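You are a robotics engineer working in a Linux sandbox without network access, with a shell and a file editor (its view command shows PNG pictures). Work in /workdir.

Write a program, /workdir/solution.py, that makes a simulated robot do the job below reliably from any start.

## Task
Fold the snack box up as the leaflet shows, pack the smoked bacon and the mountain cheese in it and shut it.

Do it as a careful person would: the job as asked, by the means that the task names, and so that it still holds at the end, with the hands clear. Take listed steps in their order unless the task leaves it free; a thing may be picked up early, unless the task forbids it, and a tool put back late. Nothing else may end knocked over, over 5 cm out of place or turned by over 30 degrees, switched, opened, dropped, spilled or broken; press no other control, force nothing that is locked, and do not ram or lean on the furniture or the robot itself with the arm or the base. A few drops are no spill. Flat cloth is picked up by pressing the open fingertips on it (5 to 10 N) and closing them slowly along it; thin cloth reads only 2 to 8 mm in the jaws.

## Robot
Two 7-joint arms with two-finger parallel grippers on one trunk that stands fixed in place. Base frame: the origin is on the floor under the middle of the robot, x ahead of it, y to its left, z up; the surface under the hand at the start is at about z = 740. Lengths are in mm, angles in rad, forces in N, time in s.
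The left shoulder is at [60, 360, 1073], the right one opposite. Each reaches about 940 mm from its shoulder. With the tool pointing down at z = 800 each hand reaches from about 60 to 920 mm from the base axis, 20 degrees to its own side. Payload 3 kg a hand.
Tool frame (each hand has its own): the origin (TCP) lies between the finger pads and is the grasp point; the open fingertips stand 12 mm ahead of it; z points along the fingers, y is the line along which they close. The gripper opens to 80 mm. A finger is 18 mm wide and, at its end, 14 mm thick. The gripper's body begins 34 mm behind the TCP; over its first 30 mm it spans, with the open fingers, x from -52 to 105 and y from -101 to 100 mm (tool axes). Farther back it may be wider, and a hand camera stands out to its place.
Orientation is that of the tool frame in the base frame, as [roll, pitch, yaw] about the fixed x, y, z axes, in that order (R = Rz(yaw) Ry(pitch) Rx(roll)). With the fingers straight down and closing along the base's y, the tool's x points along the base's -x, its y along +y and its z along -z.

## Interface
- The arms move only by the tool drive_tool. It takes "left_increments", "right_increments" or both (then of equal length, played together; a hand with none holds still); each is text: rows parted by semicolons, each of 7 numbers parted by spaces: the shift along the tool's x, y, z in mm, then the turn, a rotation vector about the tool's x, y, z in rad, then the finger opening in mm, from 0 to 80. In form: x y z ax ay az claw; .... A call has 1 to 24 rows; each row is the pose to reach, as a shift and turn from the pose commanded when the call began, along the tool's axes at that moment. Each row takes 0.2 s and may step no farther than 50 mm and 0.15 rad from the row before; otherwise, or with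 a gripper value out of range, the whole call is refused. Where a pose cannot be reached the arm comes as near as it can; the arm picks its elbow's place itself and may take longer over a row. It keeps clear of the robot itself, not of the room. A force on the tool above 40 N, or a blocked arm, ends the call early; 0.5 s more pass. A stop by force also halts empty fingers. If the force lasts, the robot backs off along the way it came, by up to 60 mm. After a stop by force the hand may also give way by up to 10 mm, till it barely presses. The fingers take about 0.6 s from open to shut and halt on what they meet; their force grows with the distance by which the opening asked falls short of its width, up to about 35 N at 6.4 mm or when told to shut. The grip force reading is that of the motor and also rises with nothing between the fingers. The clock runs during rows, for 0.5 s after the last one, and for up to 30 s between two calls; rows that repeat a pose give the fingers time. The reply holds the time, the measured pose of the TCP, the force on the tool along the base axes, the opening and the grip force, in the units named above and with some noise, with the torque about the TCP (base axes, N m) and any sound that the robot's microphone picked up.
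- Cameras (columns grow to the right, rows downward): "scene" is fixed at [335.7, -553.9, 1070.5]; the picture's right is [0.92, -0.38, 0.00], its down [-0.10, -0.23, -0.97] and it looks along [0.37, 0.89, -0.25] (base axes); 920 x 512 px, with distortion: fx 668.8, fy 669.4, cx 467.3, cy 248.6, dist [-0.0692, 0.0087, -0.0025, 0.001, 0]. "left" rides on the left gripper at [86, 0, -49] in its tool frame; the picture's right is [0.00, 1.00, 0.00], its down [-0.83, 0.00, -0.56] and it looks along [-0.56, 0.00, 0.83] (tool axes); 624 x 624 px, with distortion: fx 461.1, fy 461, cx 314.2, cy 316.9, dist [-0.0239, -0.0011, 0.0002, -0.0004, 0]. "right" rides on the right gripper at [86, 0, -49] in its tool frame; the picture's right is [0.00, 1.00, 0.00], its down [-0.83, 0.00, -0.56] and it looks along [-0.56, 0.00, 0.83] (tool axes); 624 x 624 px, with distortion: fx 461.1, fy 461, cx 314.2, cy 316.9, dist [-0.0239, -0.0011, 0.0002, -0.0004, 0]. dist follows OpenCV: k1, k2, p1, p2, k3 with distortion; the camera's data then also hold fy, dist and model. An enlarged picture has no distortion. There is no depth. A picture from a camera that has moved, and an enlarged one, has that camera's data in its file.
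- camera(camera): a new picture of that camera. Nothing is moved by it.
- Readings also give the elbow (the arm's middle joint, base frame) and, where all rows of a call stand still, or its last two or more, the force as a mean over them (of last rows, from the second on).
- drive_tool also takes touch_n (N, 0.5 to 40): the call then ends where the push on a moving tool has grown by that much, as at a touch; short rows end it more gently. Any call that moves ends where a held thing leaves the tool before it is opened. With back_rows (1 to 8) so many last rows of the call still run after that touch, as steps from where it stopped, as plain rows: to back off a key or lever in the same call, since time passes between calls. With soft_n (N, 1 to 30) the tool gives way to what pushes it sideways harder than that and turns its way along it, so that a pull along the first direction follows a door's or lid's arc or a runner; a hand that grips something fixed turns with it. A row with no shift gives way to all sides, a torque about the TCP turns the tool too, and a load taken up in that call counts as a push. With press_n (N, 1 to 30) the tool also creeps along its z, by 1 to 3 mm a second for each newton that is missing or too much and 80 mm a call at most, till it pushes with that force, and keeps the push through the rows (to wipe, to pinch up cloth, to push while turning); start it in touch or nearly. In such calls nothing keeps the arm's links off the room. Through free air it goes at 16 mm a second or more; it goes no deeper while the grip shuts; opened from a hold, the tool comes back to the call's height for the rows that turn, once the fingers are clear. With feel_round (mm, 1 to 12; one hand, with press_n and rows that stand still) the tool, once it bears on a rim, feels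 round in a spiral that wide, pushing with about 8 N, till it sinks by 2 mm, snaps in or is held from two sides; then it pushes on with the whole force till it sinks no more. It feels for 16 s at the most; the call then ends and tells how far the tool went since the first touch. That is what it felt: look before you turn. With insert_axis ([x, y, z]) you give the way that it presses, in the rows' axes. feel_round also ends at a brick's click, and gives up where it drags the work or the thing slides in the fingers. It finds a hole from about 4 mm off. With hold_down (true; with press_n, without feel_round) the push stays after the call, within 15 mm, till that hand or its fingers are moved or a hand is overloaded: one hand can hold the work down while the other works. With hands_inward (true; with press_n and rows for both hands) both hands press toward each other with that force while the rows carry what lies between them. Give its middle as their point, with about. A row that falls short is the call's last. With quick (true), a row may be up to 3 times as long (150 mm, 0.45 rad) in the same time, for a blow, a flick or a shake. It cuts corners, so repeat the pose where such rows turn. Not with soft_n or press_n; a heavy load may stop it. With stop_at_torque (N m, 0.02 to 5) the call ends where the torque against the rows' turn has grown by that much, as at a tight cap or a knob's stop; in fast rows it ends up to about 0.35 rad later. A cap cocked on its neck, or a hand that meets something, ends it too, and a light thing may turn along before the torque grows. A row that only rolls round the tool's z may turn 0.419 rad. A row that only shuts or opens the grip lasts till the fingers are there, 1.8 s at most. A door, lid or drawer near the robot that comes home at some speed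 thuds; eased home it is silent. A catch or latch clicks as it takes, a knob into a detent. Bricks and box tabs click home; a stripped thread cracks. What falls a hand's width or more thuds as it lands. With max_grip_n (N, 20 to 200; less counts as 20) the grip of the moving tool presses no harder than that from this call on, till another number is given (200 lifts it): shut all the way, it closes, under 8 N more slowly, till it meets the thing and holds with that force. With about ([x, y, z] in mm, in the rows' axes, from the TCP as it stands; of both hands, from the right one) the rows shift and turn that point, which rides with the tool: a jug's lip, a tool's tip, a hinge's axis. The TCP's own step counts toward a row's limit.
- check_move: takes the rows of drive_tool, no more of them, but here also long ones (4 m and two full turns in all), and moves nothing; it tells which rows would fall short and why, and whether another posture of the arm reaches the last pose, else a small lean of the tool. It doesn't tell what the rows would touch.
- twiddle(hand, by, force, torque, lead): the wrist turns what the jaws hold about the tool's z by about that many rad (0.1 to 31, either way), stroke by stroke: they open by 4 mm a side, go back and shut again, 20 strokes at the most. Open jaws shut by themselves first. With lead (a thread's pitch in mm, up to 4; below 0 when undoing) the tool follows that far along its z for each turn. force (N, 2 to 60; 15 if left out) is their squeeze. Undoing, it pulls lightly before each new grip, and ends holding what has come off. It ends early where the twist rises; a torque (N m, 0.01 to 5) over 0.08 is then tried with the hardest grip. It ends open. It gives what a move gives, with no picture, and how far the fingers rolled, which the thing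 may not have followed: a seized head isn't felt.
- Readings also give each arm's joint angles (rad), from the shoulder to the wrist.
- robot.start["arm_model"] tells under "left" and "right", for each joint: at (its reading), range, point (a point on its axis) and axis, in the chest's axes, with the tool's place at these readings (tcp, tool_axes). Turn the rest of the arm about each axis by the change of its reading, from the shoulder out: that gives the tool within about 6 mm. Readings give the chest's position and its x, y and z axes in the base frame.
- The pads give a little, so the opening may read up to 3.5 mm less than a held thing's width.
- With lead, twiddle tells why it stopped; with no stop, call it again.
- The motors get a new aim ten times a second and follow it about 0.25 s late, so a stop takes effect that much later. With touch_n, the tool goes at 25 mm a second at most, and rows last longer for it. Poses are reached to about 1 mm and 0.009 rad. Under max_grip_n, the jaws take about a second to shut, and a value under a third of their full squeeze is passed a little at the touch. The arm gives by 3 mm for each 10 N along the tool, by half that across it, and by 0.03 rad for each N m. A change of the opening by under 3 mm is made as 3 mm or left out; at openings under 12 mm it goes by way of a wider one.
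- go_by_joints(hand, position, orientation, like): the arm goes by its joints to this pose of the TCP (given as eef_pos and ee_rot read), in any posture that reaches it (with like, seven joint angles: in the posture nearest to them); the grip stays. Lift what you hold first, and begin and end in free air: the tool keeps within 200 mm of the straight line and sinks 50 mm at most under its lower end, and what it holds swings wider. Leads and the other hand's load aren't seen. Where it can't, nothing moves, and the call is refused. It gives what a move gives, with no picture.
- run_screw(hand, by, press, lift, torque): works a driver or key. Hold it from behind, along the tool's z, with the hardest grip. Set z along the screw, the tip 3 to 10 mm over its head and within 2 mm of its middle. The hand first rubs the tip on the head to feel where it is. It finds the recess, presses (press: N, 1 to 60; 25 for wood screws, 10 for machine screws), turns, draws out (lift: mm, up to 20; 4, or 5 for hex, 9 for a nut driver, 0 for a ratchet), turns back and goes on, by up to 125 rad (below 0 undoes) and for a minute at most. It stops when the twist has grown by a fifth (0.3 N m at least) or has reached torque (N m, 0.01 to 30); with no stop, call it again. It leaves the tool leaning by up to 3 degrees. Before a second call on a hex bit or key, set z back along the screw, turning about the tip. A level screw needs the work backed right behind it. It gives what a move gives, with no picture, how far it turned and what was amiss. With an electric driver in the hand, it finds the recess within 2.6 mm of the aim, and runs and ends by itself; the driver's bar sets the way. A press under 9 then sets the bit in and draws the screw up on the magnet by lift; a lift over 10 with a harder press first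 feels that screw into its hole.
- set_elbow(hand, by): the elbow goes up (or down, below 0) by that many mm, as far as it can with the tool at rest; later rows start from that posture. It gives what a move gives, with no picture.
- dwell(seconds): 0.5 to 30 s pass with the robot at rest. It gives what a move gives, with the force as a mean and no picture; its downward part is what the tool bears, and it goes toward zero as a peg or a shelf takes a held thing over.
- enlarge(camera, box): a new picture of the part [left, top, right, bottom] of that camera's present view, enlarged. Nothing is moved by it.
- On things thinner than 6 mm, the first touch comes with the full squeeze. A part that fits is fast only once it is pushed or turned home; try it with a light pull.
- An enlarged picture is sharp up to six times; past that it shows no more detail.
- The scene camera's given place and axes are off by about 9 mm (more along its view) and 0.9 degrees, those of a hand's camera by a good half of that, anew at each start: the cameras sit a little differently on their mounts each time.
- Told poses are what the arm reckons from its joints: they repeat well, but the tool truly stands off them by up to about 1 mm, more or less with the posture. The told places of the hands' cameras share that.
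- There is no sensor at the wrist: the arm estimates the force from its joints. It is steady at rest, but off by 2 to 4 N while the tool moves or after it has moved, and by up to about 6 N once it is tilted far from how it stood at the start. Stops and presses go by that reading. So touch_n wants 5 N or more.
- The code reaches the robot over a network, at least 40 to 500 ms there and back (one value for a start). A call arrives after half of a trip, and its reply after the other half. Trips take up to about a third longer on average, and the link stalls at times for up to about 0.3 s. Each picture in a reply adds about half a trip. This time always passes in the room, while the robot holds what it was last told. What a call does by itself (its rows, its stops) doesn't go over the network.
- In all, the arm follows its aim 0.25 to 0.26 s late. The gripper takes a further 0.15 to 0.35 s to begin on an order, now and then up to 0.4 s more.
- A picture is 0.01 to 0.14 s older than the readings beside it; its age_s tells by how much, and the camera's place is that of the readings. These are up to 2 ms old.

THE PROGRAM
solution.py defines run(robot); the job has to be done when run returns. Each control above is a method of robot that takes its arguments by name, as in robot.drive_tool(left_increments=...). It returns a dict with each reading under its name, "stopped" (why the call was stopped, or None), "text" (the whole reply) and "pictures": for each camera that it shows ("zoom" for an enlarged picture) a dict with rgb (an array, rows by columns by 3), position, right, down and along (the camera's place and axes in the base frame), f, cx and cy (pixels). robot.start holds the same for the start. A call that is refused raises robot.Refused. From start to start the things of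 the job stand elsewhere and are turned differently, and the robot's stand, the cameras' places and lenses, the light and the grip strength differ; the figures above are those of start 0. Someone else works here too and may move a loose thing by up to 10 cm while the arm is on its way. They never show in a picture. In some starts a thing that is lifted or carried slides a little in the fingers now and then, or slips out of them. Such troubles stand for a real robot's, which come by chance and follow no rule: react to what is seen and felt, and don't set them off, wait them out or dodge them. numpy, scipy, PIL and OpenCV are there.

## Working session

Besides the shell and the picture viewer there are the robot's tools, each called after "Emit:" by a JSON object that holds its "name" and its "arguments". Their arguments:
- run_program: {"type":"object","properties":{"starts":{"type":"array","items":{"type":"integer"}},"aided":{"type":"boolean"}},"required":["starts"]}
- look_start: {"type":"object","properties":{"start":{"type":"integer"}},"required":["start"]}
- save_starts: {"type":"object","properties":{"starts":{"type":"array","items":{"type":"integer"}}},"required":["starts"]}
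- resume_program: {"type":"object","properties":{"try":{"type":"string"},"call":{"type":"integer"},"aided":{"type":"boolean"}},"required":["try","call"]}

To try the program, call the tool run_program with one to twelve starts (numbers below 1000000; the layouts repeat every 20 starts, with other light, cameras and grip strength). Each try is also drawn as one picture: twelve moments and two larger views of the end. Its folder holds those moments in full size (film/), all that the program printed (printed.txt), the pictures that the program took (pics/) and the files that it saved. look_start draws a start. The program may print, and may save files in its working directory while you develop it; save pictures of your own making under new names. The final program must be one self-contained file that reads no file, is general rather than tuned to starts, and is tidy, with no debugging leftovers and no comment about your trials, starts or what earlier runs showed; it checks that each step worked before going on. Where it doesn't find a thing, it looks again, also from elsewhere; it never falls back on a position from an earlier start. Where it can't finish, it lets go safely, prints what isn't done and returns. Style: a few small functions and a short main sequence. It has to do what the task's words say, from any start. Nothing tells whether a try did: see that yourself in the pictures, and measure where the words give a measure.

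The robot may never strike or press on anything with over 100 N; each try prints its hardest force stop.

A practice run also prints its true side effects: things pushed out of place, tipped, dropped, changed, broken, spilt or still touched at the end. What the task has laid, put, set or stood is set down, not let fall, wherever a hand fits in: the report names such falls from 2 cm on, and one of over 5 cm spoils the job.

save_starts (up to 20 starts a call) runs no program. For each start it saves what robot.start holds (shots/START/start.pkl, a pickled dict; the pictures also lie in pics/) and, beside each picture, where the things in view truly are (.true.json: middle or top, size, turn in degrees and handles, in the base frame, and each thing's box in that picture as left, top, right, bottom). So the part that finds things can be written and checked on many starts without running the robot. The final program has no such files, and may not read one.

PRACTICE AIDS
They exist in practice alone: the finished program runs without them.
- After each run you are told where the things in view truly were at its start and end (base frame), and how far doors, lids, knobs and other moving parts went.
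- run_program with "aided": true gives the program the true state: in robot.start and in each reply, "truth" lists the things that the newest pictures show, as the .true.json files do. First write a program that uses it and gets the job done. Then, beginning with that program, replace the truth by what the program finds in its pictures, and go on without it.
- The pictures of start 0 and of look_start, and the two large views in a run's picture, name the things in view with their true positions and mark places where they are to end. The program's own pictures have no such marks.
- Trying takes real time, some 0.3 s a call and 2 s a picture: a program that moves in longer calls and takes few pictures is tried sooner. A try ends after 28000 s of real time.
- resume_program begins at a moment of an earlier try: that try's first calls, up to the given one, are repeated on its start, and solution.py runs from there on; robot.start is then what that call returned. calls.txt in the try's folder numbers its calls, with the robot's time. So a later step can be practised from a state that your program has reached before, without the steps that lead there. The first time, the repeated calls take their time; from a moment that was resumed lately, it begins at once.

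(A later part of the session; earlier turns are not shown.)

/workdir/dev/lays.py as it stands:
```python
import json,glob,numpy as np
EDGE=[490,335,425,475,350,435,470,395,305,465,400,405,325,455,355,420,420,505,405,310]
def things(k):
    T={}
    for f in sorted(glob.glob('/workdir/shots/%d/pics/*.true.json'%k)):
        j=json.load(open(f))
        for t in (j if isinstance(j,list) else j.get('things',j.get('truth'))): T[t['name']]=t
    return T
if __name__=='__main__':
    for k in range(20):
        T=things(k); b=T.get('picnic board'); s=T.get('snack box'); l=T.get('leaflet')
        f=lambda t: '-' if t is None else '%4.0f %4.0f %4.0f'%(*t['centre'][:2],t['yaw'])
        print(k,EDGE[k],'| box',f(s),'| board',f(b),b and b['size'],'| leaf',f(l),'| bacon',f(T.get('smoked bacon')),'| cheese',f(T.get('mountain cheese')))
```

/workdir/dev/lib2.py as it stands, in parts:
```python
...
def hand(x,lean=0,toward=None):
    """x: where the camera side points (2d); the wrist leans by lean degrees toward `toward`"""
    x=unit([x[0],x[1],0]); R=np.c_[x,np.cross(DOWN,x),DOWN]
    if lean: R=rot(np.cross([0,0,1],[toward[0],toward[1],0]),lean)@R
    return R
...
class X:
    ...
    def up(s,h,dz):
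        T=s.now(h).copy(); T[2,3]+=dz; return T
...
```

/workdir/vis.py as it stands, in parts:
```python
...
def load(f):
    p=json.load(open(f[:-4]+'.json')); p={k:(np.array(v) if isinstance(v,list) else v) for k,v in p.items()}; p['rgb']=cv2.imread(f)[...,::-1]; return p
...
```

```bash
cd /workdir; ls -t dev/*.py | head -30; for r in 035 036 037 038 039 040; do echo "== $r"; ls runs/${r}_start6 | tr '\n' ' '; echo; done; for f in dev/e11.py; do cat $f; done; for r in 036 037 038 039; do echo "== $r"; sed 's/l[bf]e=[0-9]* //g; s/r[bf]e=[0-9]* //g; s/[lr]s=[0-9]* //g' runs/${r}_start6/printed.txt | cut -c1-140 | tail -22; done
```

```text
dev/e18.py
dev/lib6.py
dev/e17.py
dev/e16.py
dev/e15.py
dev/e14.py
dev/e13b.py
dev/e13.py
dev/lib5.py
dev/t9.py
dev/e12.py
dev/lib.py
dev/lib2.py
dev/e10.py
dev/e11.py
dev/e9.py
dev/lib4.py
dev/e8.py
dev/t8.py
dev/t7.py
dev/e7.py
dev/lib3.py
dev/t6.py
dev/lays.py
dev/t5.py
dev/arm.py
dev/t4.py
dev/t3.py
dev/t1.py
dev/e6.py
== 035
calls.txt film film.png pics printed.txt solution.py 
== 036
calls.txt film film.png pics printed.txt solution.py 
== 037
calls.txt film film.png pics printed.txt solution.py 
== 038
calls.txt film film.png pics printed.txt solution.py 
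== 039
calls.txt film film.png pics printed.txt solution.py 
== 040
calls.txt film film.png pics printed.txt solution.py 
def run(robot):
    x=X(robot); Bi=inv(x.B)
    x.go(right=[x.up('right',30),(low([0,-115,75],hand([0,1],15,[0,-1]),0),80),None,None]); x.st('look','right')
    for n,t in x.T.items():
        if 'pivot' in t: print(n,at(Bi,t['pivot']),at(Bi,t['centre']),t.get('size'),t['now'],[k for k in t if k not in('name','pivot','centre','size','now')])
    c=x.g.r['pictures']['right']
    for u in (-50,50):
        d=at(x.B,[u,-90,8])-A(c['position']); k=d@A(c['along']); px=c['cx']+c['f']*(d@A(c['right']))/k; py=c['cy']+c['f']*(d@A(c['down']))/k
        robot.enlarge(camera='right',box=[int(px-80),int(py-80),int(px+80),int(py+80)])
== 036
  203 start fw=88 iw=58 wt=80 [584.6 114.4] 2.0 tilt 0 [ 1.2  2.1 14.6] [1.6 0.4 6. ]
  205 s 240 fw=88 iw=60 wt=94 [584.6 114.4] 2.0 tilt 0 [ 1.1  2.2 14.6] [1.  0.9 4.8]
     w 28.2 0.2 [  0.  -84.9  26.2]
  206 s 250 fw=89 iw=66 wt=94 [584.6 114.4] 2.0 tilt 0 [ 1.4  1.9 14.6] [-0.1  1.6  5.7]
     w 23.8 7.2 [  0.  -88.2  23.5]
  208 shut20 fw=89 iw=78 wt=86 [584.4 112.6] 2.0 tilt 0 [ 0.8 -1.1 13.6] [-1.   4.8  6.2]
     w 20.6 18.1 [ -0.  -93.   22.6]
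  210 up4 fw=90 iw=101 wt=72 [584.4 112.4] 2.0 tilt 0 [ 0.9 -1.7 13.3] [-1.1  1.2  4.4]
     w 13.9 19.9 [ -0.  -93.   26.6]
  212 shut28 fw=90 iw=108 wt=72 [584.6 112.6] 2.0 tilt 0 [ 0.7 -1.2 14. ] [-0.7 -3.2  2.7]
     w 9.2 26.0 [ -0.  -93.   26.6]
  214 shut35 fw=90 iw=108 wt=72 [584.6 112.6] 2.0 tilt 0 [ 1.1 -0.9 13.4] [-1.2 -3.8  3.1]
     w 9.2 44.2 [ -0.  -93.   26.6]
  216 down fw=90 iw=109 wt=72 [584.8 112.6] 2.0 tilt 0 [ 1.8 -0.8 12.8] [-5.9 -7.5 16. ]
     w 9.2 44.5 [ -0.  -93.   20.6]
  219 off fw=90 iw=109 wt=70 [584.8 112.6] 2.0 tilt 0 [ 1.  -0.7 13.7] [-0.3  1.4  0.7]
== 037
  219 start fw=90 iw=109 wt=70 [584.8 112.6] 2.0 tilt 0 [ 1.  -0.7 13.7] [-0.3  1.4  0.7]
  221 over fw=90 iw=109 wt=70 [584.8 112.6] 2.0 tilt 0 [ 0.9 -1.1 13.8] [0.5 0.7 2.4]
      {'back wall': -0.0, 'wall top': 69.6, 'inner wall': 108.6, 'front wall': 89.8} [  0. -92.  70.]
  223 z 52 fw=90 iw=108 wt=70 [584.8 112.6] 2.0 tilt 0 [ 1.1 -0.9 13.6] [-1.5 -1.8  5.5]
      {'wall top': 69.7, 'back wall': -0.0, 'inner wall': 108.5, 'front wall': 89.8} [  0. -92.  64.]
  224 z 49 fw=90 iw=108 wt=70 [584.8 112.6] 2.0 tilt 0 [ 1.4 -0.9 13.2] [-2.7 -2.5 11.3]
      {'wall top': 69.7, 'back wall': -0.0, 'inner wall': 108.4, 'front wall': 89.8} [  0. -92.  61.]
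  225 z 46 fw=90 iw=108 wt=70 [584.8 112.6] 2.0 tilt 0 [ 1.9 -0.8 12.7] [-5.  -4.4 17.6]
      {'wall top': 69.7, 'back wall': -0.0, 'inner wall': 108.4, 'front wall': 89.9} [  0. -92.  58.]
  227 z 43 fw=90 iw=109 wt=69 [585.  112.6] 2.0 tilt 0 [ 1.7 -0.6 13.2] [-8.9 -5.7 23.6]
      {'wall top': 68.8, 'back wall': -0.0, 'inner wall': 109.2, 'front wall': 90.5} [  0. -92.  55.]
  228 z 40 fw=91 iw=109 wt=69 [585.  112.6] 2.0 tilt 0 [ 2.6 -0.6 12. ] [-10.8  -7.9  30.1]
      {'wall top': 68.8, 'back wall': -0.0, 'inner wall': 109.2, 'front wall': 90.6} [  0. -92.  52.]
  230 off fw=90 iw=108 wt=70 [585.  112.6] 2.0 tilt 0 [ 1.1 -0.5 13.6] [0.7 0.7 2.6]
      {'back wall': -0.0, 'wall top': 69.7, 'inner wall': 108.3, 'front wall': 89.7} [  0. -92.  87.]
  231 look fw=52 iw=64 wt=50 [584.4 112.6] 2.0 tilt 0 [-0.1 -1.7 -1.3] [1.7 0.4 2.7]
taken
== 038
  219 start fw=90 iw=109 wt=70 [584.8 112.6] 2.0 tilt 0 [ 1.  -0.7 13.7] [-0.3  1.4  0.7]
  223 look fw=90 iw=108 wt=70 [584.8 112.6] 2.0 tilt 0 [ 0.6 -0.9 14.1] [1.2 0.9 1.7]
back wall [-0.1 96.4  1. ] [ -0.2 120.5   1. ] None -0.0 ['moves', 'axis', 'shut_open']
wall top [  0.4 -96.7  50. ] [ -0.4 -93.7  51. ] None 69.6 ['moves', 'axis', 'shut_open']
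inner wall [ -0.3 -90.7  52. ] [ -0.3 -89.7  28. ] None 108.5 ['handles', 'moves', 'axis', 'shut_open']
front wall [  0.4 -96.7   2. ] [  0.4 -96.7  26. ] None 89.8 ['moves', 'axis', 'shut_open']
right back ear [92.8 92.8 26. ] [65.9 93.9 26. ] None 89.1 ['handles', 'moves', 'axis', 'shut_open']
left back ear [-92.3  93.   26. ] [-65.2  94.   26. ] None 89.6 ['handles', 'moves', 'axis', 'shut_open']
lid [ -0.2 144.5   1. ] [  0.3 236.5   1. ] None 0.0 ['moves', 'axis', 'shut_open']
left side [-91.9  -0.1   1. ] [-91.9  -0.1  26. ] None 88.4 ['moves', 'axis', 'shut_open']
right side [91.2 -0.2  1. ] [92.2 -0.2 26. ] None 88.3 ['moves', 'axis', 'shut_open']
left lid wing [-86.7 236.9   1. ] [-105.6  239.6    2. ] None 0.0 ['handles', 'moves', 'axis', 'shut_open']
lid flap [ -0.2 327.6   1. ] [  0.6 347.6   2. ] None 0.0 ['handles', 'moves', 'axis', 'shut_open']
== 039
  212 start fw=90 iw=108 wt=72 [584.6 112.6] 2.0 tilt 0 [ 0.7 -1.2 14. ] [-0.7 -3.2  2.7]
start [89.9, 71.8, 108.4] w 9.2 26.2 [-0.7 -3.2  2.7] [ -0.7 -93.8  23.9]
20 [89.9, 71.8, 108.3] w 9.4 21.9 [-1.  -3.3  2.7] [ -0.6 -93.7  23.9]
down [89.9, 71.8, 108.3] w 9.4 22.1 [ 0.4 -3.9  8.4] [ -0.5 -93.7  23.9]
down [89.9, 71.8, 108.3] w 9.4 22.4 [ 0.1 -3.5 14. ] [ -0.5 -93.7  23.9]
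down [89.9, 72.0, 108.2] w 9.4 21.7 [-0.2 -3.2 19.1] [ -0.5 -93.7  23.8]
down [89.9, 72.8, 107.4] w 9.4 22.0 [ 1.1 -3.3 24.1] [ -0.5 -93.7  23.7]
down [89.8, 75.3, 105.0] w 9.4 22.3 [ 1.7 -2.2 27.1] [ -0.5 -93.7  23.4]
  !! ['heard: click, click']
down [89.6, 80.5, 99.9] w 9.4 23.1 [ 0.9 -2.4 31.5] [ -0.6 -93.5  22.4]
off [89.5, 80.0, 99.0] w 30.4 0.0 [1.7 0.  0.2] [ -5.3 -96.2  76.8]
  234 look fw=90 iw=99 wt=80 [584.4 112.6] 2.0 tilt 0 [ 2.1 -1.4 -1.7] [1.2 0.1 0.2]
```

```bash
cd /workdir/dev; python lays.py | cut -c1-170; python - <<'EOF'
import pickle,numpy as np
for k in range(20):
    s=pickle.load(open(f'/workdir/shots/{k}/start.pkl','rb'))
    print(k,s['left_eef_pos'],np.round(s['left_ee_rot'],2),s['right_eef_pos'],np.round(s['right_ee_rot'],2),s['chest position'])
print(s.keys()); print({k:(v if k!='rgb' else v.shape) for k,v in s['pictures']['left'].items()})
EOF
```

```text
0 490 | box  634  247  -27 | board  666  -73  -94 [150.0, 190.0, 8.0] | leaf - | bacon  712  -77  -94 | cheese  620  -70  -94
1 335 | box  527  232   21 | board  541 -163  -37 [150.0, 190.0, 8.0] | leaf - | bacon  569 -127  -37 | cheese  513 -200  -37
2 425 | box  618  142  -12 | board  602 -180   94 [150.0, 190.0, 8.0] | leaf - | bacon  556 -183   94 | cheese  648 -176   94
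3 475 | box  662  243   53 | board  639 -105   -4 [150.0, 190.0, 8.0] | leaf - | bacon  642  -59   -4 | cheese  637 -151   -4
4 350 | box  559  274   10 | board  577  -71  -80 [150.0, 190.0, 8.0] | leaf - | bacon  622  -63  -80 | cheese  532  -79  -80
5 435 | box  683   46    5 | board  648 -279  -86 [150.0, 190.0, 8.0] | leaf - | bacon  694 -275  -86 | cheese  602 -282  -86
6 470 | box  680  127    0 | board  656 -228  -87 [150.0, 190.0, 8.0] | leaf - | bacon  702 -226  -87 | cheese  610 -231  -87
7 395 | box  584   38  -19 | board  695 -263  -84 [150.0, 190.0, 8.0] | leaf - | bacon  741 -258  -84 | cheese  650 -268  -84
8 305 | box  484  273   31 | board  499  -52 -103 [150.0, 190.0, 8.0] | leaf  784  251  -93 | bacon  544  -63 -103 | cheese  454  -42 -103
9 465 | box  728   54    5 | board  719 -271   95 [150.0, 190.0, 8.0] | leaf - | bacon  674 -275   95 | cheese  765 -267   95
10 400 | box  586  232   -6 | board  629 -110  -87 [150.0, 190.0, 8.0] | leaf - | bacon  675 -107  -87 | cheese  583 -112  -87
11 405 | box  611   36   -7 | board  611 -267  -76 [150.0, 190.0, 8.0] | leaf - | bacon  656 -256  -76 | cheese  567 -278  -76
12 325 | box  546   71   -4 | board  507 -264  -91 [150.0, 190.0, 8.0] | leaf  832    0  -80 | bacon  553 -264  -91 | cheese  461 -263  -91
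13 455 | box  621  120  -22 | board  669 -213  -85 [150.0, 190.0, 8.0] | leaf - | bacon  715 -209  -85 | cheese  623 -217  -85
14 355 | box  550  113   33 | board  571 -174  -92 [150.0, 190.0, 8.0] | leaf  869  158 -102 | bacon  617 -175  -92 | cheese  525 -173  -92
15 420 | box  609   96    9 | board  624 -206  -91 [150.0, 190.0, 8.0] | leaf - | bacon  670 -207  -91 | cheese  578 -205  -91
16 420 | box  634  102   -4 | board  598 -217  -98 [150.0, 190.0, 8.0] | leaf  918  111  -94 | bacon  644 -223  -98 | cheese  553 -210  -98
17 505 | box  679  139   15 | board  783 -177   88 [150.0, 190.0, 8.0] | leaf - | bacon  737 -176   88 | cheese  829 -179   88
18 405 | box  583  186   25 | board  664 -129 -102 [150.0, 190.0, 8.0] | leaf - | bacon  709 -139 -102 | cheese  619 -119 -102
19 310 | box  507  193   16 | board  627 -101  -90 [150.0, 190.0, 8.0] | leaf - | bacon  673 -101  -90 | cheese  581 -102  -90
0 [518.7, 329.8, 998.6] [3.14 0.   3.14] [602.5, -109.3, 1065.8] [-3.14  0.    3.14] [-0.1, 0.1, 1072.9]
1 [570.5, 284.0, 986.8] [ 3.14  0.   -3.14] [565.1, -158.0, 1075.6] [3.14 0.   3.14] [0.1, -0.1, 1072.8]
2 [586.7, 240.2, 991.9] [-3.14  0.    3.14] [517.9, -241.5, 1026.2] [-3.14  0.   -3.14] [-0.1, -0.2, 1073.0]
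3 [567.5, 297.1, 1049.7] [-3.14  0.   -3.14] [507.6, -162.4, 1066.0] [-3.14  0.   -3.14] [-0.1, -0.2, 1073.0]
4 [449.2, 311.0, 1038.0] [-3.14 -0.    3.14] [626.8, -161.5, 974.7] [-3.14  0.    3.14] [0.1, 0.1, 1073.1]
5 [590.9, 171.1, 1041.6] [3.14 0.   3.14] [625.2, -313.7, 1080.8] [ 3.14 -0.    3.14] [-0.0, 0.0, 1073.0]
6 [546.3, 226.6, 1016.8] [-3.14  0.   -3.14] [592.5, -236.5, 1047.0] [-3.14  0.   -3.14] [-0.1, -0.1, 1073.0]
7 [551.0, 187.2, 998.7] [-3.14  0.   -3.14] [517.0, -278.9, 1010.8] [3.14 0.   3.14] [-0.1, 0.2, 1072.9]
8 [503.1, 350.3, 1020.4] [-3.14  0.   -3.14] [603.7, -157.4, 988.0] [3.14 0.   3.14] [0.3, -0.0, 1073.1]
9 [512.4, 118.2, 1035.3] [-3.14  0.   -3.14] [547.1, -259.0, 977.4] [-3.14  0.   -3.14] [-0.1, -0.2, 1073.0]
10 [491.3, 257.9, 1001.8] [-3.14 -0.   -3.14] [596.5, -119.4, 981.9] [-3.14  0.   -3.14] [0.1, -0.0, 1073.0]
11 [541.9, 140.6, 1031.7] [-3.14  0.    3.14] [461.5, -291.0, 1010.5] [ 3.14  0.   -3.14] [-0.1, 0.1, 1072.9]
12 [592.7, 142.5, 1051.8] [-3.14  0.    3.14] [601.6, -300.0, 1046.9] [3.14 0.   3.14] [0.0, -0.0, 1072.8]
13 [474.9, 195.0, 1009.1] [3.14 0.   3.14] [569.4, -288.5, 1055.3] [3.14 0.   3.14] [-0.3, -0.1, 1072.9]
14 [548.6, 298.7, 985.4] [-3.14 -0.    3.14] [599.3, -324.2, 1078.3] [3.14 0.   3.14] [-0.0, -0.0, 1073.0]
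15 [539.1, 148.9, 976.2] [3.14 0.   3.14] [634.5, -223.6, 1075.0] [-3.14  0.   -3.14] [0.1, -0.0, 1072.8]
16 [635.4, 211.1, 999.6] [-3.14  0.    3.14] [513.1, -276.5, 1044.4] [3.14 0.   3.14] [-0.1, 0.1, 1073.2]
17 [577.4, 295.0, 1063.0] [3.14 0.   3.14] [628.6, -244.1, 972.9] [-3.14  0.    3.14] [-0.1, 0.1, 1072.9]
18 [502.3, 313.4, 991.8] [-3.14 -0.   -3.14] [599.7, -180.7, 1051.6] [-3.14 -0.   -3.14] [0.1, 0.0, 1073.1]
19 [496.8, 321.0, 1058.2] [3.14 0.   3.14] [554.2, -145.7, 1026.9] [3.14 0.   3.14] [-0.1, 0.1, 1073.0]
dict_keys(['stopped', 'text', 't', 'left_eef_pos', 'left_ee_rot', 'left_contact_force', 'left_torque', 'left_grip_width', 'left_grip_force', 'left_joint angles', 'left_elbow', 'right_eef_pos', 'right_ee_rot', 'right_contact_force', 'right_torque', 'right_grip_width', 'right_grip_force', 'right_joint angles', 'right_elbow', 'chest position', 'chest axes', 'pictures', 'arm_model'])
{'position': array([ 410.7,  320.7, 1106.8]), 'right': array([1.2e-03, 1.0e+00, 2.0e-04]), 'down': array([ 0.8261, -0.0011,  0.5635]), 'along': array([ 5.635e-01, -6.000e-04, -8.261e-01]), 'f': 461.1, 'cx': 314.2, 'cy': 316.9, 'fy': 461.0, 'dist': array([-0.0239, -0.0011,  0.0002, -0.0004,  0.    ]), 'model': 'radial', 'age_s': 0.062, 'rgb': (624, 624, 3)}
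```

```bash
mkdir -p /workdir/src; cd /workdir/src; cat > a_base.py <<'EOF'
"""Fold the snack box from its flat blank, pack the bacon and the cheese in it and shut it.

Box frame: origin on the table under the middle of the base, v toward the lid, u across it
(away from the robot once the box is squared up), z up.  Lengths are in mm, angles in degrees.
"""
import cv2
import numpy as np
from scipy.optimize import least_squares
from scipy.spatial.transform import Rotation

TABLE = 740.0
HANDS = ('left', 'right')
SHOULDER = {'left': (60, 360, TABLE), 'right': (60, -360, TABLE)}
UP = np.array([0., 0., 1.])


class Snag(Exception):
    """A move was stopped or did not have its effect; the step may be tried again."""


class GiveUp(Exception):
    """The job cannot be finished."""


# ---------------------------------------------------------------- geometry

def vec(*values):
    return np.array(values, float)


def cos(a):
    return np.cos(np.radians(a))


def sin(a):
    return np.sin(np.radians(a))


def unit(v):
    return np.asarray(v, float) / np.linalg.norm(v)


def turn(axis, angle):
    return Rotation.from_rotvec(unit(axis) * np.radians(angle)).as_matrix()


def pose(p, R=np.eye(3)):
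    T = np.eye(4)
    T[:3, :3], T[:3, 3] = R, p
    return T


def flat_pose(x, y, yaw):
    return pose((x, y, TABLE), turn(UP, yaw))


def yaw_of(T):
    return np.degrees(np.arctan2(T[1, 0], T[0, 0]))


def at(T, points):
    return np.asarray(points, float) @ T[:3, :3].T + T[:3, 3]


def shifted(T, d):
    return pose(T[:3, 3] + d, T[:3, :3])


def twist(T0, T1):
    return Rotation.from_matrix(T0[:3, :3].T @ T1[:3, :3]).as_rotvec()


def between(T0, T1, s):
    R = T0[:3, :3] @ Rotation.from_rotvec(twist(T0, T1) * s).as_matrix()
    return pose(T0[:3, 3] * (1 - s) + T1[:3, 3] * s, R)


inv = np.linalg.inv


def facing(camera, lean=0, toward=0):
    """Fingers down, the camera's side at one bearing, the wrist leaning toward another."""
    x = vec(cos(camera), sin(camera), 0)
    return turn((-sin(toward), cos(toward), 0), lean) @ np.c_[x, np.cross(-UP, x), -UP]


def rolled(lean):
    """Fingers closing along v, the wrist leaning toward the lid (below 0: away from it)."""
    return facing(180, lean, 90)


def fingertips(R, opening=0):
    """The outer corners of the fingertips, from the TCP."""
    half = opening / 2 + 14
    return vec(*[(x, y, 12) for x in (-9, 9) for y in (-half, half)]) @ R.T


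def tips_at(p, R, opening=0):
    """The pose with the tips centred over p and their lowest corner at its height."""
    c = fingertips(R, opening)
    return pose(vec(*p) - (*c[:, :2].mean(0), c[:, 2].min()), R)


def corner_at(p, R, push, opening=0):
    """The pose with the low fingertip corner that leads along the level direction push at p."""
    c = fingertips(R, opening)
    weight = np.exp(c @ (push[0], push[1], -0.6))
    return pose(vec(*p) - weight @ c / weight.sum(), R)


def against(T, points, p, normal, depth):
    """T moved along a face's normal until points (from the TCP) reach depth past p."""
    return shifted(T, -normal * (depth + ((T[:3, 3] + points - p) @ normal).min()))


# ---------------------------------------------------------------- arms

class Arms:
    """Drives the hands along ways of poses, given in a frame that follows the box."""

    def __init__(self, robot):
        self.robot, self.reply, self.frame, self.heard = robot, robot.start, np.eye(4), ''
        self.aim = {h: self.measured(h) for h in HANDS}
        self.opening = {h: float(np.clip(self.width(h), 0, 80)) for h in HANDS}

    def measured(self, hand):
        R = Rotation.from_euler('xyz', self.reply[hand + '_ee_rot']).as_matrix()
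        return pose(self.reply[hand + '_eef_pos'], R)

    def width(self, hand):
        return self.reply[hand + '_grip_width']

    def force(self, hand):
        return self.frame[:3, :3].T @ self.reply[hand + '_contact_force']

    def now(self, hand):
        return inv(self.frame) @ self.aim[hand]

    def tip_height(self, hand):
        T = self.measured(hand)
        return T[2, 3] + fingertips(T[:3, :3], self.width(hand))[:, 2].min() - TABLE

    def rows(self, hand, way, step):
        """A way holds poses, (pose, opening) pairs and None for a pause."""
        T, w, rows = self.aim[hand], self.opening[hand], []
        for item in way:
            T1, w1 = item if isinstance(item, tuple) else (item, w)
            T1 = T if T1 is None else self.frame @ T1
            n = max(np.linalg.norm(T1[:3, 3] - T[:3, 3]) / step, np.linalg.norm(twist(T, T1)) / 0.14)
            n = max(1, int(np.ceil(n - 1e-6)))
            rows += [(between(T, T1, k / n), w + (w1 - w) * k / n) for k in range(1, n + 1)]
            T, w = T1, w1
        return rows

    def text(self, hand, rows):
        steps = [(inv(self.aim[hand]) @ T, w) for T, w in rows]
        return '; '.join(' '.join('%.4f' % v for v in (*D[:3, 3], *twist(np.eye(4), D), w))
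                         for D, w in steps)

    def go(self, step=40, **args):
        rows = {h: self.rows(h, args.pop(h), step) for h in HANDS if h in args}
        n = max(map(len, rows.values()))
        for k in range(0, n, 24):
            part = {h: (r + r[-1:] * n)[k:min(n, k + 24)] for h, r in rows.items()}
            self.reply = self.robot.drive_tool(
                **{h + '_increments': self.text(h, r) for h, r in part.items()}, **args)
            self.heard += self.reply['text'].partition('heard:')[2].partition('\n')[0]
            for h, r in part.items():
                self.aim[h], self.opening[h] = r[-1]
            if self.reply['stopped'] or 'out of reach' in self.reply['text']:
                self.aim = {h: self.measured(h) for h in HANDS}
                raise Snag(self.reply['stopped'] or 'a pose is out of reach')

    def wait(self, seconds):
        self.reply = self.robot.dwell(seconds=seconds)

    def level(self, T, opening, height):
        """T raised, if need be, until the fingertips are at that height."""
        lowest = T[2, 3] + fingertips(T[:3, :3], opening)[:, 2].min()
        return shifted(T, UP * max(0, height - lowest))

    def rise(self, hand, height=80):
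        return [self.level(self.now(hand), self.opening[hand], height), None]

    def hover(self, hand, T, opening, height=80):
        """The way up, across and to a halt above T."""
        return self.rise(hand, min(height, 80)) + [(self.level(T, opening, height), opening), None, None]

    def hop(self, hand, T, opening, height=80):
        """The way over everything to T, slowing down as it lands."""
        drop = self.level(T, opening, height)[2, 3] - T[2, 3]
        landing = [shifted(T, UP * z) for z in (70, 50, 32, 18, 8, 3, 0) if z < drop]
        return self.hover(hand, T, opening, height) + landing

    def hold(self, hand, T, opening, depth):
        """Pin the card under T with the fingertips."""
        pull = unit(at(inv(self.frame), SHOULDER[hand]) - (*T[:2, 3], 0)) * 0.35 * depth
        self.go(**{hand: self.hop(hand, shifted(T, UP * 8), opening)})
        self.go(**{hand: [shifted(T, UP), shifted(T, pull - UP * depth)]}, step=4)
        if not (0 < self.tip_height(hand) < 7 and self.force(hand)[2] > 7):
            raise Snag('the %s hand did not land on flat card' % hand)

    def skim(self, hand, T):
        """Touch the table at T; returns the height to ask for at which the tip just clears it."""
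        self.go(**{hand: [shifted(T, UP * 5), None]}, step=5)
        sag = self.tip_height(hand) - 5
        self.go(**{hand: [shifted(T, UP * -2), None]}, step=4)
        if self.tip_height(hand) > 2.2:
            raise Snag('the %s finger landed on the card' % hand)
        return self.tip_height(hand) + 0.6 - sag
EOF
cat > c_steps.py <<'EOF'


# ---------------------------------------------------------------- folding

LEFT_BACK = facing(270, 25, 90)
RIGHT_BACK = facing(90, 35, 270)
LEFT_REST = tips_at((-40, 330, 130), rolled(10))
RIGHT_REST = tips_at((-20, -260, 130), rolled(0))


def retry(job, what, act, done, tries=4):
    """Act and look until done() holds; after a snag both hands come up first."""
    for _ in range(tries):
        try:
            act()
            if done():
                return
            print('%s: not yet' % what)
        except Snag as snag:
            print('%s: %s' % (what, snag))
            job.stand_back()
    raise GiveUp(what)


def square_up(job):
    """Drag the blank with both hands to the table's edge, square to it and clear of the board."""
    arms = job.arms
    goal = flat_pose(job.edge + 105, job.board_side + 245, 0)
    grips = {'left': tips_at((0, 200, 3), rolled(15)), 'right': tips_at((0, -60, 3), facing(90, 25, 270))}

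    def apart():
        return np.linalg.norm(at(goal, BLANK) - at(arms.frame, BLANK), axis=1).max()

    def act():
        arms.go(**{h: arms.hover(h, T, 0, 150) for h, T in grips.items()})
        job.look('left')
        arms.go(**{h: arms.hop(h, shifted(T, UP * 8), 0) for h, T in grips.items()})
        arms.go(**{h: [shifted(T, UP * -7)] for h, T in grips.items()}, step=4)
        n = int(apart() / 7) + 1
        slide = [inv(arms.frame) @ between(arms.frame, goal, k / n) for k in range(1, n + 1)]
        arms.go(**{h: [S @ shifted(T, UP * -7) for S in slide] for h, T in grips.items()})
        arms.frame = goal
        arms.go(**{h: arms.rise(h, 25)[:1] for h in HANDS}, step=8)
        arms.go(left=arms.hover('left', tips_at((0, 120, 0), rolled(0)), 80, 190),
                right=arms.hover('right', RIGHT_REST, 0))
        job.look('left')

    retry(job, 'squaring up the blank', act, lambda: apart() < 14)


def lift_panel(job, hand, name, R, hinge, out, depth, top, wait=0, squeeze=10, overhang=False):
    """Lift a flat panel by its edge with one fingertip and bend it over to the angle top.

    R(angle) is the hand's orientation.  On the table the edge is first lifted by friction, which
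    leaves a gap under it for a second stroke; where it overhangs, the finger starts below it.
    """
    arms, hinge, out = job.arms, vec(*hinge, 0), vec(*out, 0)

    def place(r, z, a=0):
        return corner_at(hinge + out * r + UP * z, R(a), -out)

    def under(a, lap, floor):
        if a > 90:
            return place((depth - 10) * cos(a) - 1.5 * sin(a), 1.5 + (depth - 12.5) * sin(a) + 1.5 * cos(a), a)
        lap = np.interp(a, (30, 80), (lap, 11))
        ramp = min(R(a)[:, 2] @ out / R(a)[2, 2], cos(a) / sin(a + 0.1))
        r = depth * cos(a) + 1.5 * sin(a) - np.interp(a, (25, 60), (squeeze, 3)) - lap * ramp
        return place(r, max(depth * sin(a) - lap, floor), a)

    def stroke(end, lap, floor):
        return [under(a, lap, floor) for a in np.arange(4, end, 190 / depth)]

    start = place(depth + 6, 0)
    arms.go(**{hand: arms.hover(hand, start, 0, 120)})
    job.look(hand)
    arms.go(**{hand: arms.hop(hand, shifted(start, UP * 10), 0)})
    if overhang:
        arms.go(**{hand: [place(depth + 6, -7), under(0, 7, -7)]}, step=4)
        arms.go(**{hand: stroke(91, 7, -7)})
    else:
        z = arms.skim(hand, start)
        arms.go(**{hand: [place(depth + 6, z), None, place(depth - squeeze, z)]}, step=3)
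        arms.go(**{hand: stroke(29, 0, z)})
        arms.go(**{hand: [place(depth + 4, 15), place(depth + 4, z + 1), place(depth - squeeze, z + 1)]}, step=5)
        arms.go(**{hand: stroke(91, 5, z + 1)})
    arms.go(**{hand: [under(a, 0, 0) for a in (*range(96, top, 6), top, top)]})
    if wait:
        arms.wait(wait)
    arms.go(**{hand: [under(a, 12, 0) for a in range(top, min(top - 75, top // 2 - 8), -10)]})
    job.expect(name, top)
    arms.go(**{hand: arms.hover(hand, start, 0, 120)}, step=20)
    job.look(hand, name)


def fold_sides(job):
    arms = job.arms

    def far():
        job.pin('right', tips_at((-55, -25, 3), RIGHT_BACK, 80), 80, 7)
        lift_panel(job, 'left', 'far side', lambda a: LEFT_BACK, (91.5, 25), (1, 0), 47.5, 154, 6)

    def near():
        job.pin('left', tips_at((-10, 50, 3), facing(180, 10, 0), 80), 80, 8)
        lift_panel(job, 'right', 'near side', lambda a: facing(90, 32, 220), (-91.5, -60), (-1, 0),
                   47.5, 156, 6, squeeze=8, overhang=True)

    retry(job, 'the far side', far, lambda: job.angle['far side'] > 76)
    retry(job, 'the near side', near, lambda: job.angle['near side'] > 76)


def turn_ear(job, hand, name, R, su, sv, top=143):
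    """Sweep an ear inward about its upright hinge."""
    arms, tips = job.arms, fingertips(R)

    def behind(a, off=0):
        lean = 32 / np.tan(np.radians(job.angle[PANELS[name][0]]))
        hinge = vec(su * (91.5 + lean), sv * 93.1, 27)
        p = hinge + 36 * vec(-su * sin(a), sv * cos(a), 0)
        return against(tips_at(p, R), tips, p, vec(su * cos(a), sv * sin(a), 0), -1.5 - off)

    arms.go(**{hand: arms.hover(hand, behind(0, 22), 0, 120)})
    job.look(hand)
    arms.go(**{hand: arms.hop(hand, behind(0, 22), 0)})
    arms.go(**{hand: [behind(a) for a in (*range(0, top, 10), top, top)]}, step=8)
    arms.wait(4)
    arms.go(**{hand: [behind(a) for a in range(top, top - 80, -15)] + [None]})
    job.expect(name, top)
    arms.go(**{hand: arms.rise(hand, 120)}, step=20)
    job.look(hand, name)


def fold_ears(job):
    def act(name, su, sv):
        if sv > 0:
            job.pin('right', tips_at((0, -150, 3), RIGHT_BACK, 80), 80, 6)
            turn_ear(job, 'left', name, rolled(8), su, sv)
        else:
            job.pin('left', BACK_PIN, 80, 8)
            turn_ear(job, 'right', name, rolled(-12), su, sv)

    for name, su, sv in (('near back ear', -1, 1), ('far back ear', 1, 1),
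                         ('far front ear', 1, -1), ('near front ear', -1, -1)):
        retry(job, 'the ' + name, lambda: act(name, su, sv), lambda: job.angle[name] > 72)


BACK_PIN = tips_at((0, 132, 3), facing(180, 6, 0), 80)


def curl(wall, top, slope):
    """The inner wall's hinge, and the directions along that wall and out of its outer face."""
    hinge = vec(0, -96.5 - 48.1 * cos(wall) - 6.9 * cos(wall + top), 1.5 + 48.1 * sin(wall) + 6.9 * sin(wall + top))
    return hinge, vec(0, -cos(slope), sin(slope)), vec(0, -sin(slope), -cos(slope))


def behind_front(wall, lap, opening=0, off=0, floor=3):
    """The leading finger behind the inner wall, as the chain curls with the front wall's angle."""
    top = np.interp(wall, (0, 8, 20, 45, 92), (0, 10, 17, 24, 32))
    slope = wall + 1.9 * top
    hinge, along, normal = curl(wall, top, slope)
    R = rolled(-np.interp(slope, (50, 110), (0, 25)))
    depth = np.interp(wall, (0, 20), (7, 4)) - off
    if slope > 90 or opening:
        p = hinge + (46.5 - lap) * along + (1.5 - depth) * normal
    else:
        p = hinge + 46.5 * along + (0, depth, -lap)
        p[2] = max(floor, p[2])
    return corner_at(p, R, (0, 1), opening)


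def astride(slope, slack, r=30):
    """One finger on the inner wall at that slope, the other just outside the front wall."""
    R = rolled(-np.interp(slope, (160, 205), (25, 0)))
    hinge, along, normal = curl(90, np.interp(slope, (150, 200), (62, 90)), slope)
    inner, across = hinge + r * along - 1.5 * normal, R[:, 1]
    opening = (inner[1] + 98 + slack) / across[1]
    return pose(inner - across * opening / 2 - R[:, 2] * 12, R), opening


def raise_front(job):
    """Lift the chain of front wall, wall top and inner wall until it stays curled."""
    arms = job.arms
    start = behind_front(0, 1.5, off=13, floor=0)
    arms.go(right=arms.hover('right', start, 0, 120))
    job.look('right')
    arms.go(right=arms.hop('right', shifted(start, UP * 10), 0))
    z = arms.skim('right', start)
    arms.go(right=[shifted(start, UP * z), None, behind_front(0, 1.5 - z, floor=z)], step=3)
    arms.go(right=[behind_front(a, 2.5, floor=z) for a in np.arange(1, 21, 1.5)])
    arms.go(right=[shifted(start, UP * 30), shifted(start, UP * 4)], step=8)
    arms.go(right=[behind_front(a, 12) for a in (*range(4, 31, 2), *range(33, 61, 3), *range(64, 93, 4))], step=8)
    arms.go(right=[behind_front(a, 12) for a in (80, 65, 50, 35)] + [behind_front(30, 12, off=10)], step=15)
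    job.expect('front wall', 88)


def lock_front(job):
    """Roll the inner wall over between the fingers and push its tabs into the slots."""
    arms = job.arms
    arms.go(right=[shifted(arms.now('right'), (0, -5, 0)), (behind_front(30, 12, 52, off=15), 52), None, None], step=15)
    arms.go(right=[behind_front(a, 12, 52) for a in range(32, 93, 6)], step=8)
    for slope, slack, r in ((165, 5, 30), (180, 3, 30), (195, 2, 30), (210, 1, 30), (225, 1, 30),
                            (240, 1, 40), (250, 1, 40)):
        arms.go(right=[astride(slope, slack, r), None], step=5)
    pinch = pose((0, -93, 22.6), rolled(0))
    arms.go(right=[(pinch, 0), None, None, None], max_grip_n=20)
    pinch = shifted(pinch, UP * 4)
    arms.go(right=[pinch, None], step=2)
    arms.go(right=[None, None, None], max_grip_n=28)
    arms.go(right=[None, None, None], max_grip_n=20)
    arms.heard = ''
    for depth in (6, 12, 15, 18, 20, 22):
        arms.go(right=[shifted(pinch, depth * vec(-0.27, -0.2, -1)), None], step=3)
        job.note('push %d' % depth)
        if 'click' in arms.heard or arms.force('right')[2] > 34:
            break
    arms.go(right=[pinch, (None, 30), None, None, shifted(pinch, UP * 50), (None, 0), None], step=10)
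    if 'click' in arms.heard:
        arms.go(right=[tips_at((0, -93, 53), rolled(0)), tips_at((-4, -96, 38), rolled(0)), None], step=3)
        job.angle.update({'front wall': 90, 'wall top': 84, 'inner wall': 96})
    arms.go(right=arms.rise('right', 120), step=10)


def fold_front(job):
    def act():
        job.pin('left', BACK_PIN, 80, 8)
        raise_front(job)
        lock_front(job)
        job.look('right')

    retry(job, 'the front wall', act, lambda: 'click' in job.arms.heard)


def pinch_front(job, grip):
    """Take the locked front wall between the right fingers."""
    arms = job.arms
    wall = tips_at((0, -93, 27), rolled(0))
    job.release()
    arms.go(right=arms.hover('right', wall, 40, 130))
    job.look('right')
    arms.go(right=arms.hop('right', wall, 40) + [(None, 0), None, None], max_grip_n=grip)
    if not 4 < arms.width('right') < 14:
        raise Snag('the front wall is not between the fingers')


def let_go_front(job):
    job.arms.go(right=[(None, 36), None, None] + job.arms.rise('right', 130), step=15)


def slide_box(job):
    """Bring the lid within reach of the right hand."""
    arms = job.arms
    goal = flat_pose(job.edge + 100, job.board_side + 120, 0)

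    def act():
        pinch_front(job, 20)
        arms.go(right=[inv(arms.frame) @ goal @ arms.now('right')], step=12)
        arms.frame = goal
        let_go_front(job)
        job.look('right')

    retry(job, 'sliding the box', act,
          lambda: np.linalg.norm(at(goal, BLANK) - at(arms.frame, BLANK), axis=1).max() < 18)


def crease_lid(job):
    """The wings are bent until they stay square.  The flap keeps its spring: it holds the lid shut."""
    def act(name, R, *where, **how):
        job.pin('right', tips_at((-5, 203, 3), RIGHT_BACK, 56), 56, 8)
        lift_panel(job, 'left', name, R, *where, **how)

    retry(job, 'the near wing',
          lambda: act('near wing', lambda a: facing(270, 30, 118), (-87, 285), (-1, 0), 39, 156, 5, squeeze=7, overhang=True),
          lambda: job.angle['near wing'] > 81)
    job.arms.go(left=[shifted(job.arms.now('left'), (0, 50, 0)), tips_at((130, 335, 120), LEFT_BACK)])
    retry(job, 'the far wing',
          lambda: act('far wing', lambda a: LEFT_BACK, (87, 275), (1, 0), 39, 158, 5),
          lambda: job.angle['far wing'] > 81)
    retry(job, 'the flap',
          lambda: act('flap', lambda a: rolled(np.interp(a, (30, 90), (0, 22))), (50, 327.5), (0, 1), 40, 120, squeeze=8),
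          lambda: job.angle['flap'] > 45)


# ---------------------------------------------------------------- lid and food

def on_lid(wall, slope, d):
    """The point d along the lid, with the back wall at one angle and the lid at that slope."""
    return vec(0, 96.5 + 48 * cos(wall) + d * cos(slope), 1.5 + 48 * sin(wall) + d * sin(slope))


def raise_lid(job):
    """Swing back wall and lid up by the flap, so that they stay half open."""
    arms = job.arms

    def by_flap(slope):
        flap = slope + np.interp(slope, (0, 90), (80, 35))
        return pose(on_lid(0.52 * slope, slope, 183) + 24 * vec(0, cos(flap), sin(flap)), rolled(90 - flap))

    def act():
        arms.go(left=arms.hover('left', shifted(by_flap(0), (0, 40, 0)), 44, 130))
        pinch_front(job, 25)
        arms.go(left=arms.hop('left', shifted(by_flap(0), (0, 4, 0)), 44))
        arms.go(left=[(by_flap(0), 0), None, None], step=8, max_grip_n=20)
        arms.go(left=[by_flap(a) for a in range(2, 93, 4)], step=20)
        arms.wait(4)
        arms.go(left=[by_flap(a) for a in range(88, 37, -6)])
        T = arms.now('left')
        clear = shifted(T, -60 * T[:3, 2])
        arms.go(left=[(None, 40), None, None, clear, shifted(clear, (0, 100, 0))], step=15)
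        job.angle.update({'back wall': 18, 'lid': 20})
        let_go_front(job)
        job.look('right', 'back wall', 'lid')

    retry(job, 'raising the lid', act, lambda: job.angle['back wall'] + job.angle['lid'] > 24)


def pack(job, name, v):
    """Carry a pack of food into the box and set it down across it at v."""
    arms = job.arms

    def act():
        food = job.find_food(name)
        bearing = (yaw_of(food) - 50) % 180 + 50
        grip = tips_at(food[:3, 3] - (0, 0, 15), facing(bearing))
        arms.go(right=arms.hop('right', grip, 72) + [(None, 0), None, None], max_grip_n=20)
        width = arms.width('right')
        if not 42 < width < 60:
            raise Snag('the %s is not between the fingers' % name)
        seat = tips_at((0, v, 8), rolled(0))
        arms.go(right=arms.hop('right', seat, 0, 66), step=25)
        if arms.width('right') < 42:
            raise Snag('the %s slipped out' % name)
        arms.go(right=[(None, width + 10), None, None] + arms.rise('right', 130), step=15)
        job.look('right')

    retry(job, 'packing the ' + name, act, lambda: job.in_box(name))


def push_lid(wall, slope, d, lean):
    """The leading finger of the open left hand on the lid's outer face."""
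    p, R = on_lid(wall, slope, d), rolled(lean)
    finger = vec(*[(0, y, 12) for y in (-54, -40)]) @ R.T
    return against(corner_at(p, R, (0, -1), 80), finger, p, vec(0, sin(slope), -cos(slope)), 0.5)


def swing_lid(slope):
    return push_lid(90, slope, np.interp(slope, (134, 160), (64, 90)), np.interp(slope, (134, 160, 180), (40, 25, 15)))


def push_flap(slope, flap, r, depth=1.5):
    """Both right fingertips on the flap's outer face."""
    a, R = slope + flap, facing(90, 45, 270)
    p, tips = on_lid(90, slope, 183) + r * vec(0, cos(a), sin(a)), fingertips(R, 80)
    return against(pose(p - tips.mean(0), R), tips, p, vec(0, sin(a), -cos(a)), depth)


def stand_back_wall(job, stop):
    """Lift the lid by its edge, then push low on it: the back wall has to stand before the wings
    can pass the ears.  The right hand keeps the box from sliding."""
    arms = job.arms

    def finger(r, a, lean):
        return corner_at((0, 96.5 + r * cos(a), r * sin(a)), rolled(lean), (0, -1), 80)

    entry = finger(205, 18, 30)
    arms.go(right=arms.hop('right', shifted(stop, (0, -14, 0)), 80) + [None, shifted(stop, (0, -6, 0)), stop])
    arms.go(left=[(shifted(entry, (0, 80, 60)), 80), None, shifted(entry, (0, 80, 0)), None, entry], step=20)
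    arms.go(left=[finger(np.interp(a, (40, 75), (205, 195)), a, np.interp(a, (18, 30), (30, 40)))
                  for a in np.arange(21, 81, 3.9)], step=15)
    arms.go(left=[finger(87, 66.7, 40)], step=10)
    arms.go(left=[push_lid(45 + 47 * s, 97 + 37 * s, 48 + 16 * s, 40) for s in np.linspace(0, 1, 13)], step=8)


def tuck_lid(job, stop):
    """Swing the lid down while the right hand folds the flap in behind the front wall."""
    arms = job.arms
    arms.go(left=[swing_lid(a) for a in range(134, 155, 2)], step=15)
    arms.go(right=[shifted(stop, (0, -50, 0)), shifted(stop, (0, -50, 70))], step=15)
    arms.go(left=[swing_lid(a) for a in (156, 158, 160)], right=[push_flap(160, 40, 30, -9)], step=15)
    arms.go(right=[push_flap(160, a, 26) for a in range(45, 111, 5)], step=8)
    slopes = range(161, 172)
    arms.go(left=[swing_lid(a) for a in slopes],
            right=[push_flap(a, 270 - a, np.interp(a, (164, 171), (26, 18))) for a in slopes])
    arms.go(right=[shifted(arms.now('right'), (0, -40, 10))], step=8)
    arms.go(left=[swing_lid(a) for a in (172, 174, 176, 178, 180, 180)])
    arms.go(left=[shifted(arms.now('left'), (0, 20, 150))], right=[shifted(arms.now('right'), (0, -60, 80))], step=10)


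def shut(job):
    stop = corner_at((0, -99, 43), facing(90, 58, 270), (0, 1), 80)

    def act():
        stand_back_wall(job, stop)
        tuck_lid(job, stop)
        job.angle.update({'back wall': 89, 'lid': 91, 'flap': 89})
        job.arms.go(left=[tips_at((0, 60, 200), rolled(0))], right=job.arms.hover('right', RIGHT_REST, 80))
        job.arms.wait(3)
        job.look('left', 'back wall', 'lid')

    retry(job, 'shutting the lid', act, lambda: job.angle['back wall'] > 83 and job.angle['lid'] > 86)


def run(robot):
    job = Job(robot)
    try:
        job.survey()
        square_up(job)
        fold_sides(job)
        fold_ears(job)
        fold_front(job)
        slide_box(job)
        crease_lid(job)
        raise_lid(job)
        pack(job, 'bacon', 42)
        pack(job, 'cheese', -32)
        shut(job)
        print('The box is folded, packed and shut.')
    except (GiveUp, Snag) as what:
        job.stand_back()
        print('Not done: %s, and all that follows it.' % what)
EOF
```

```text
(no output)
```

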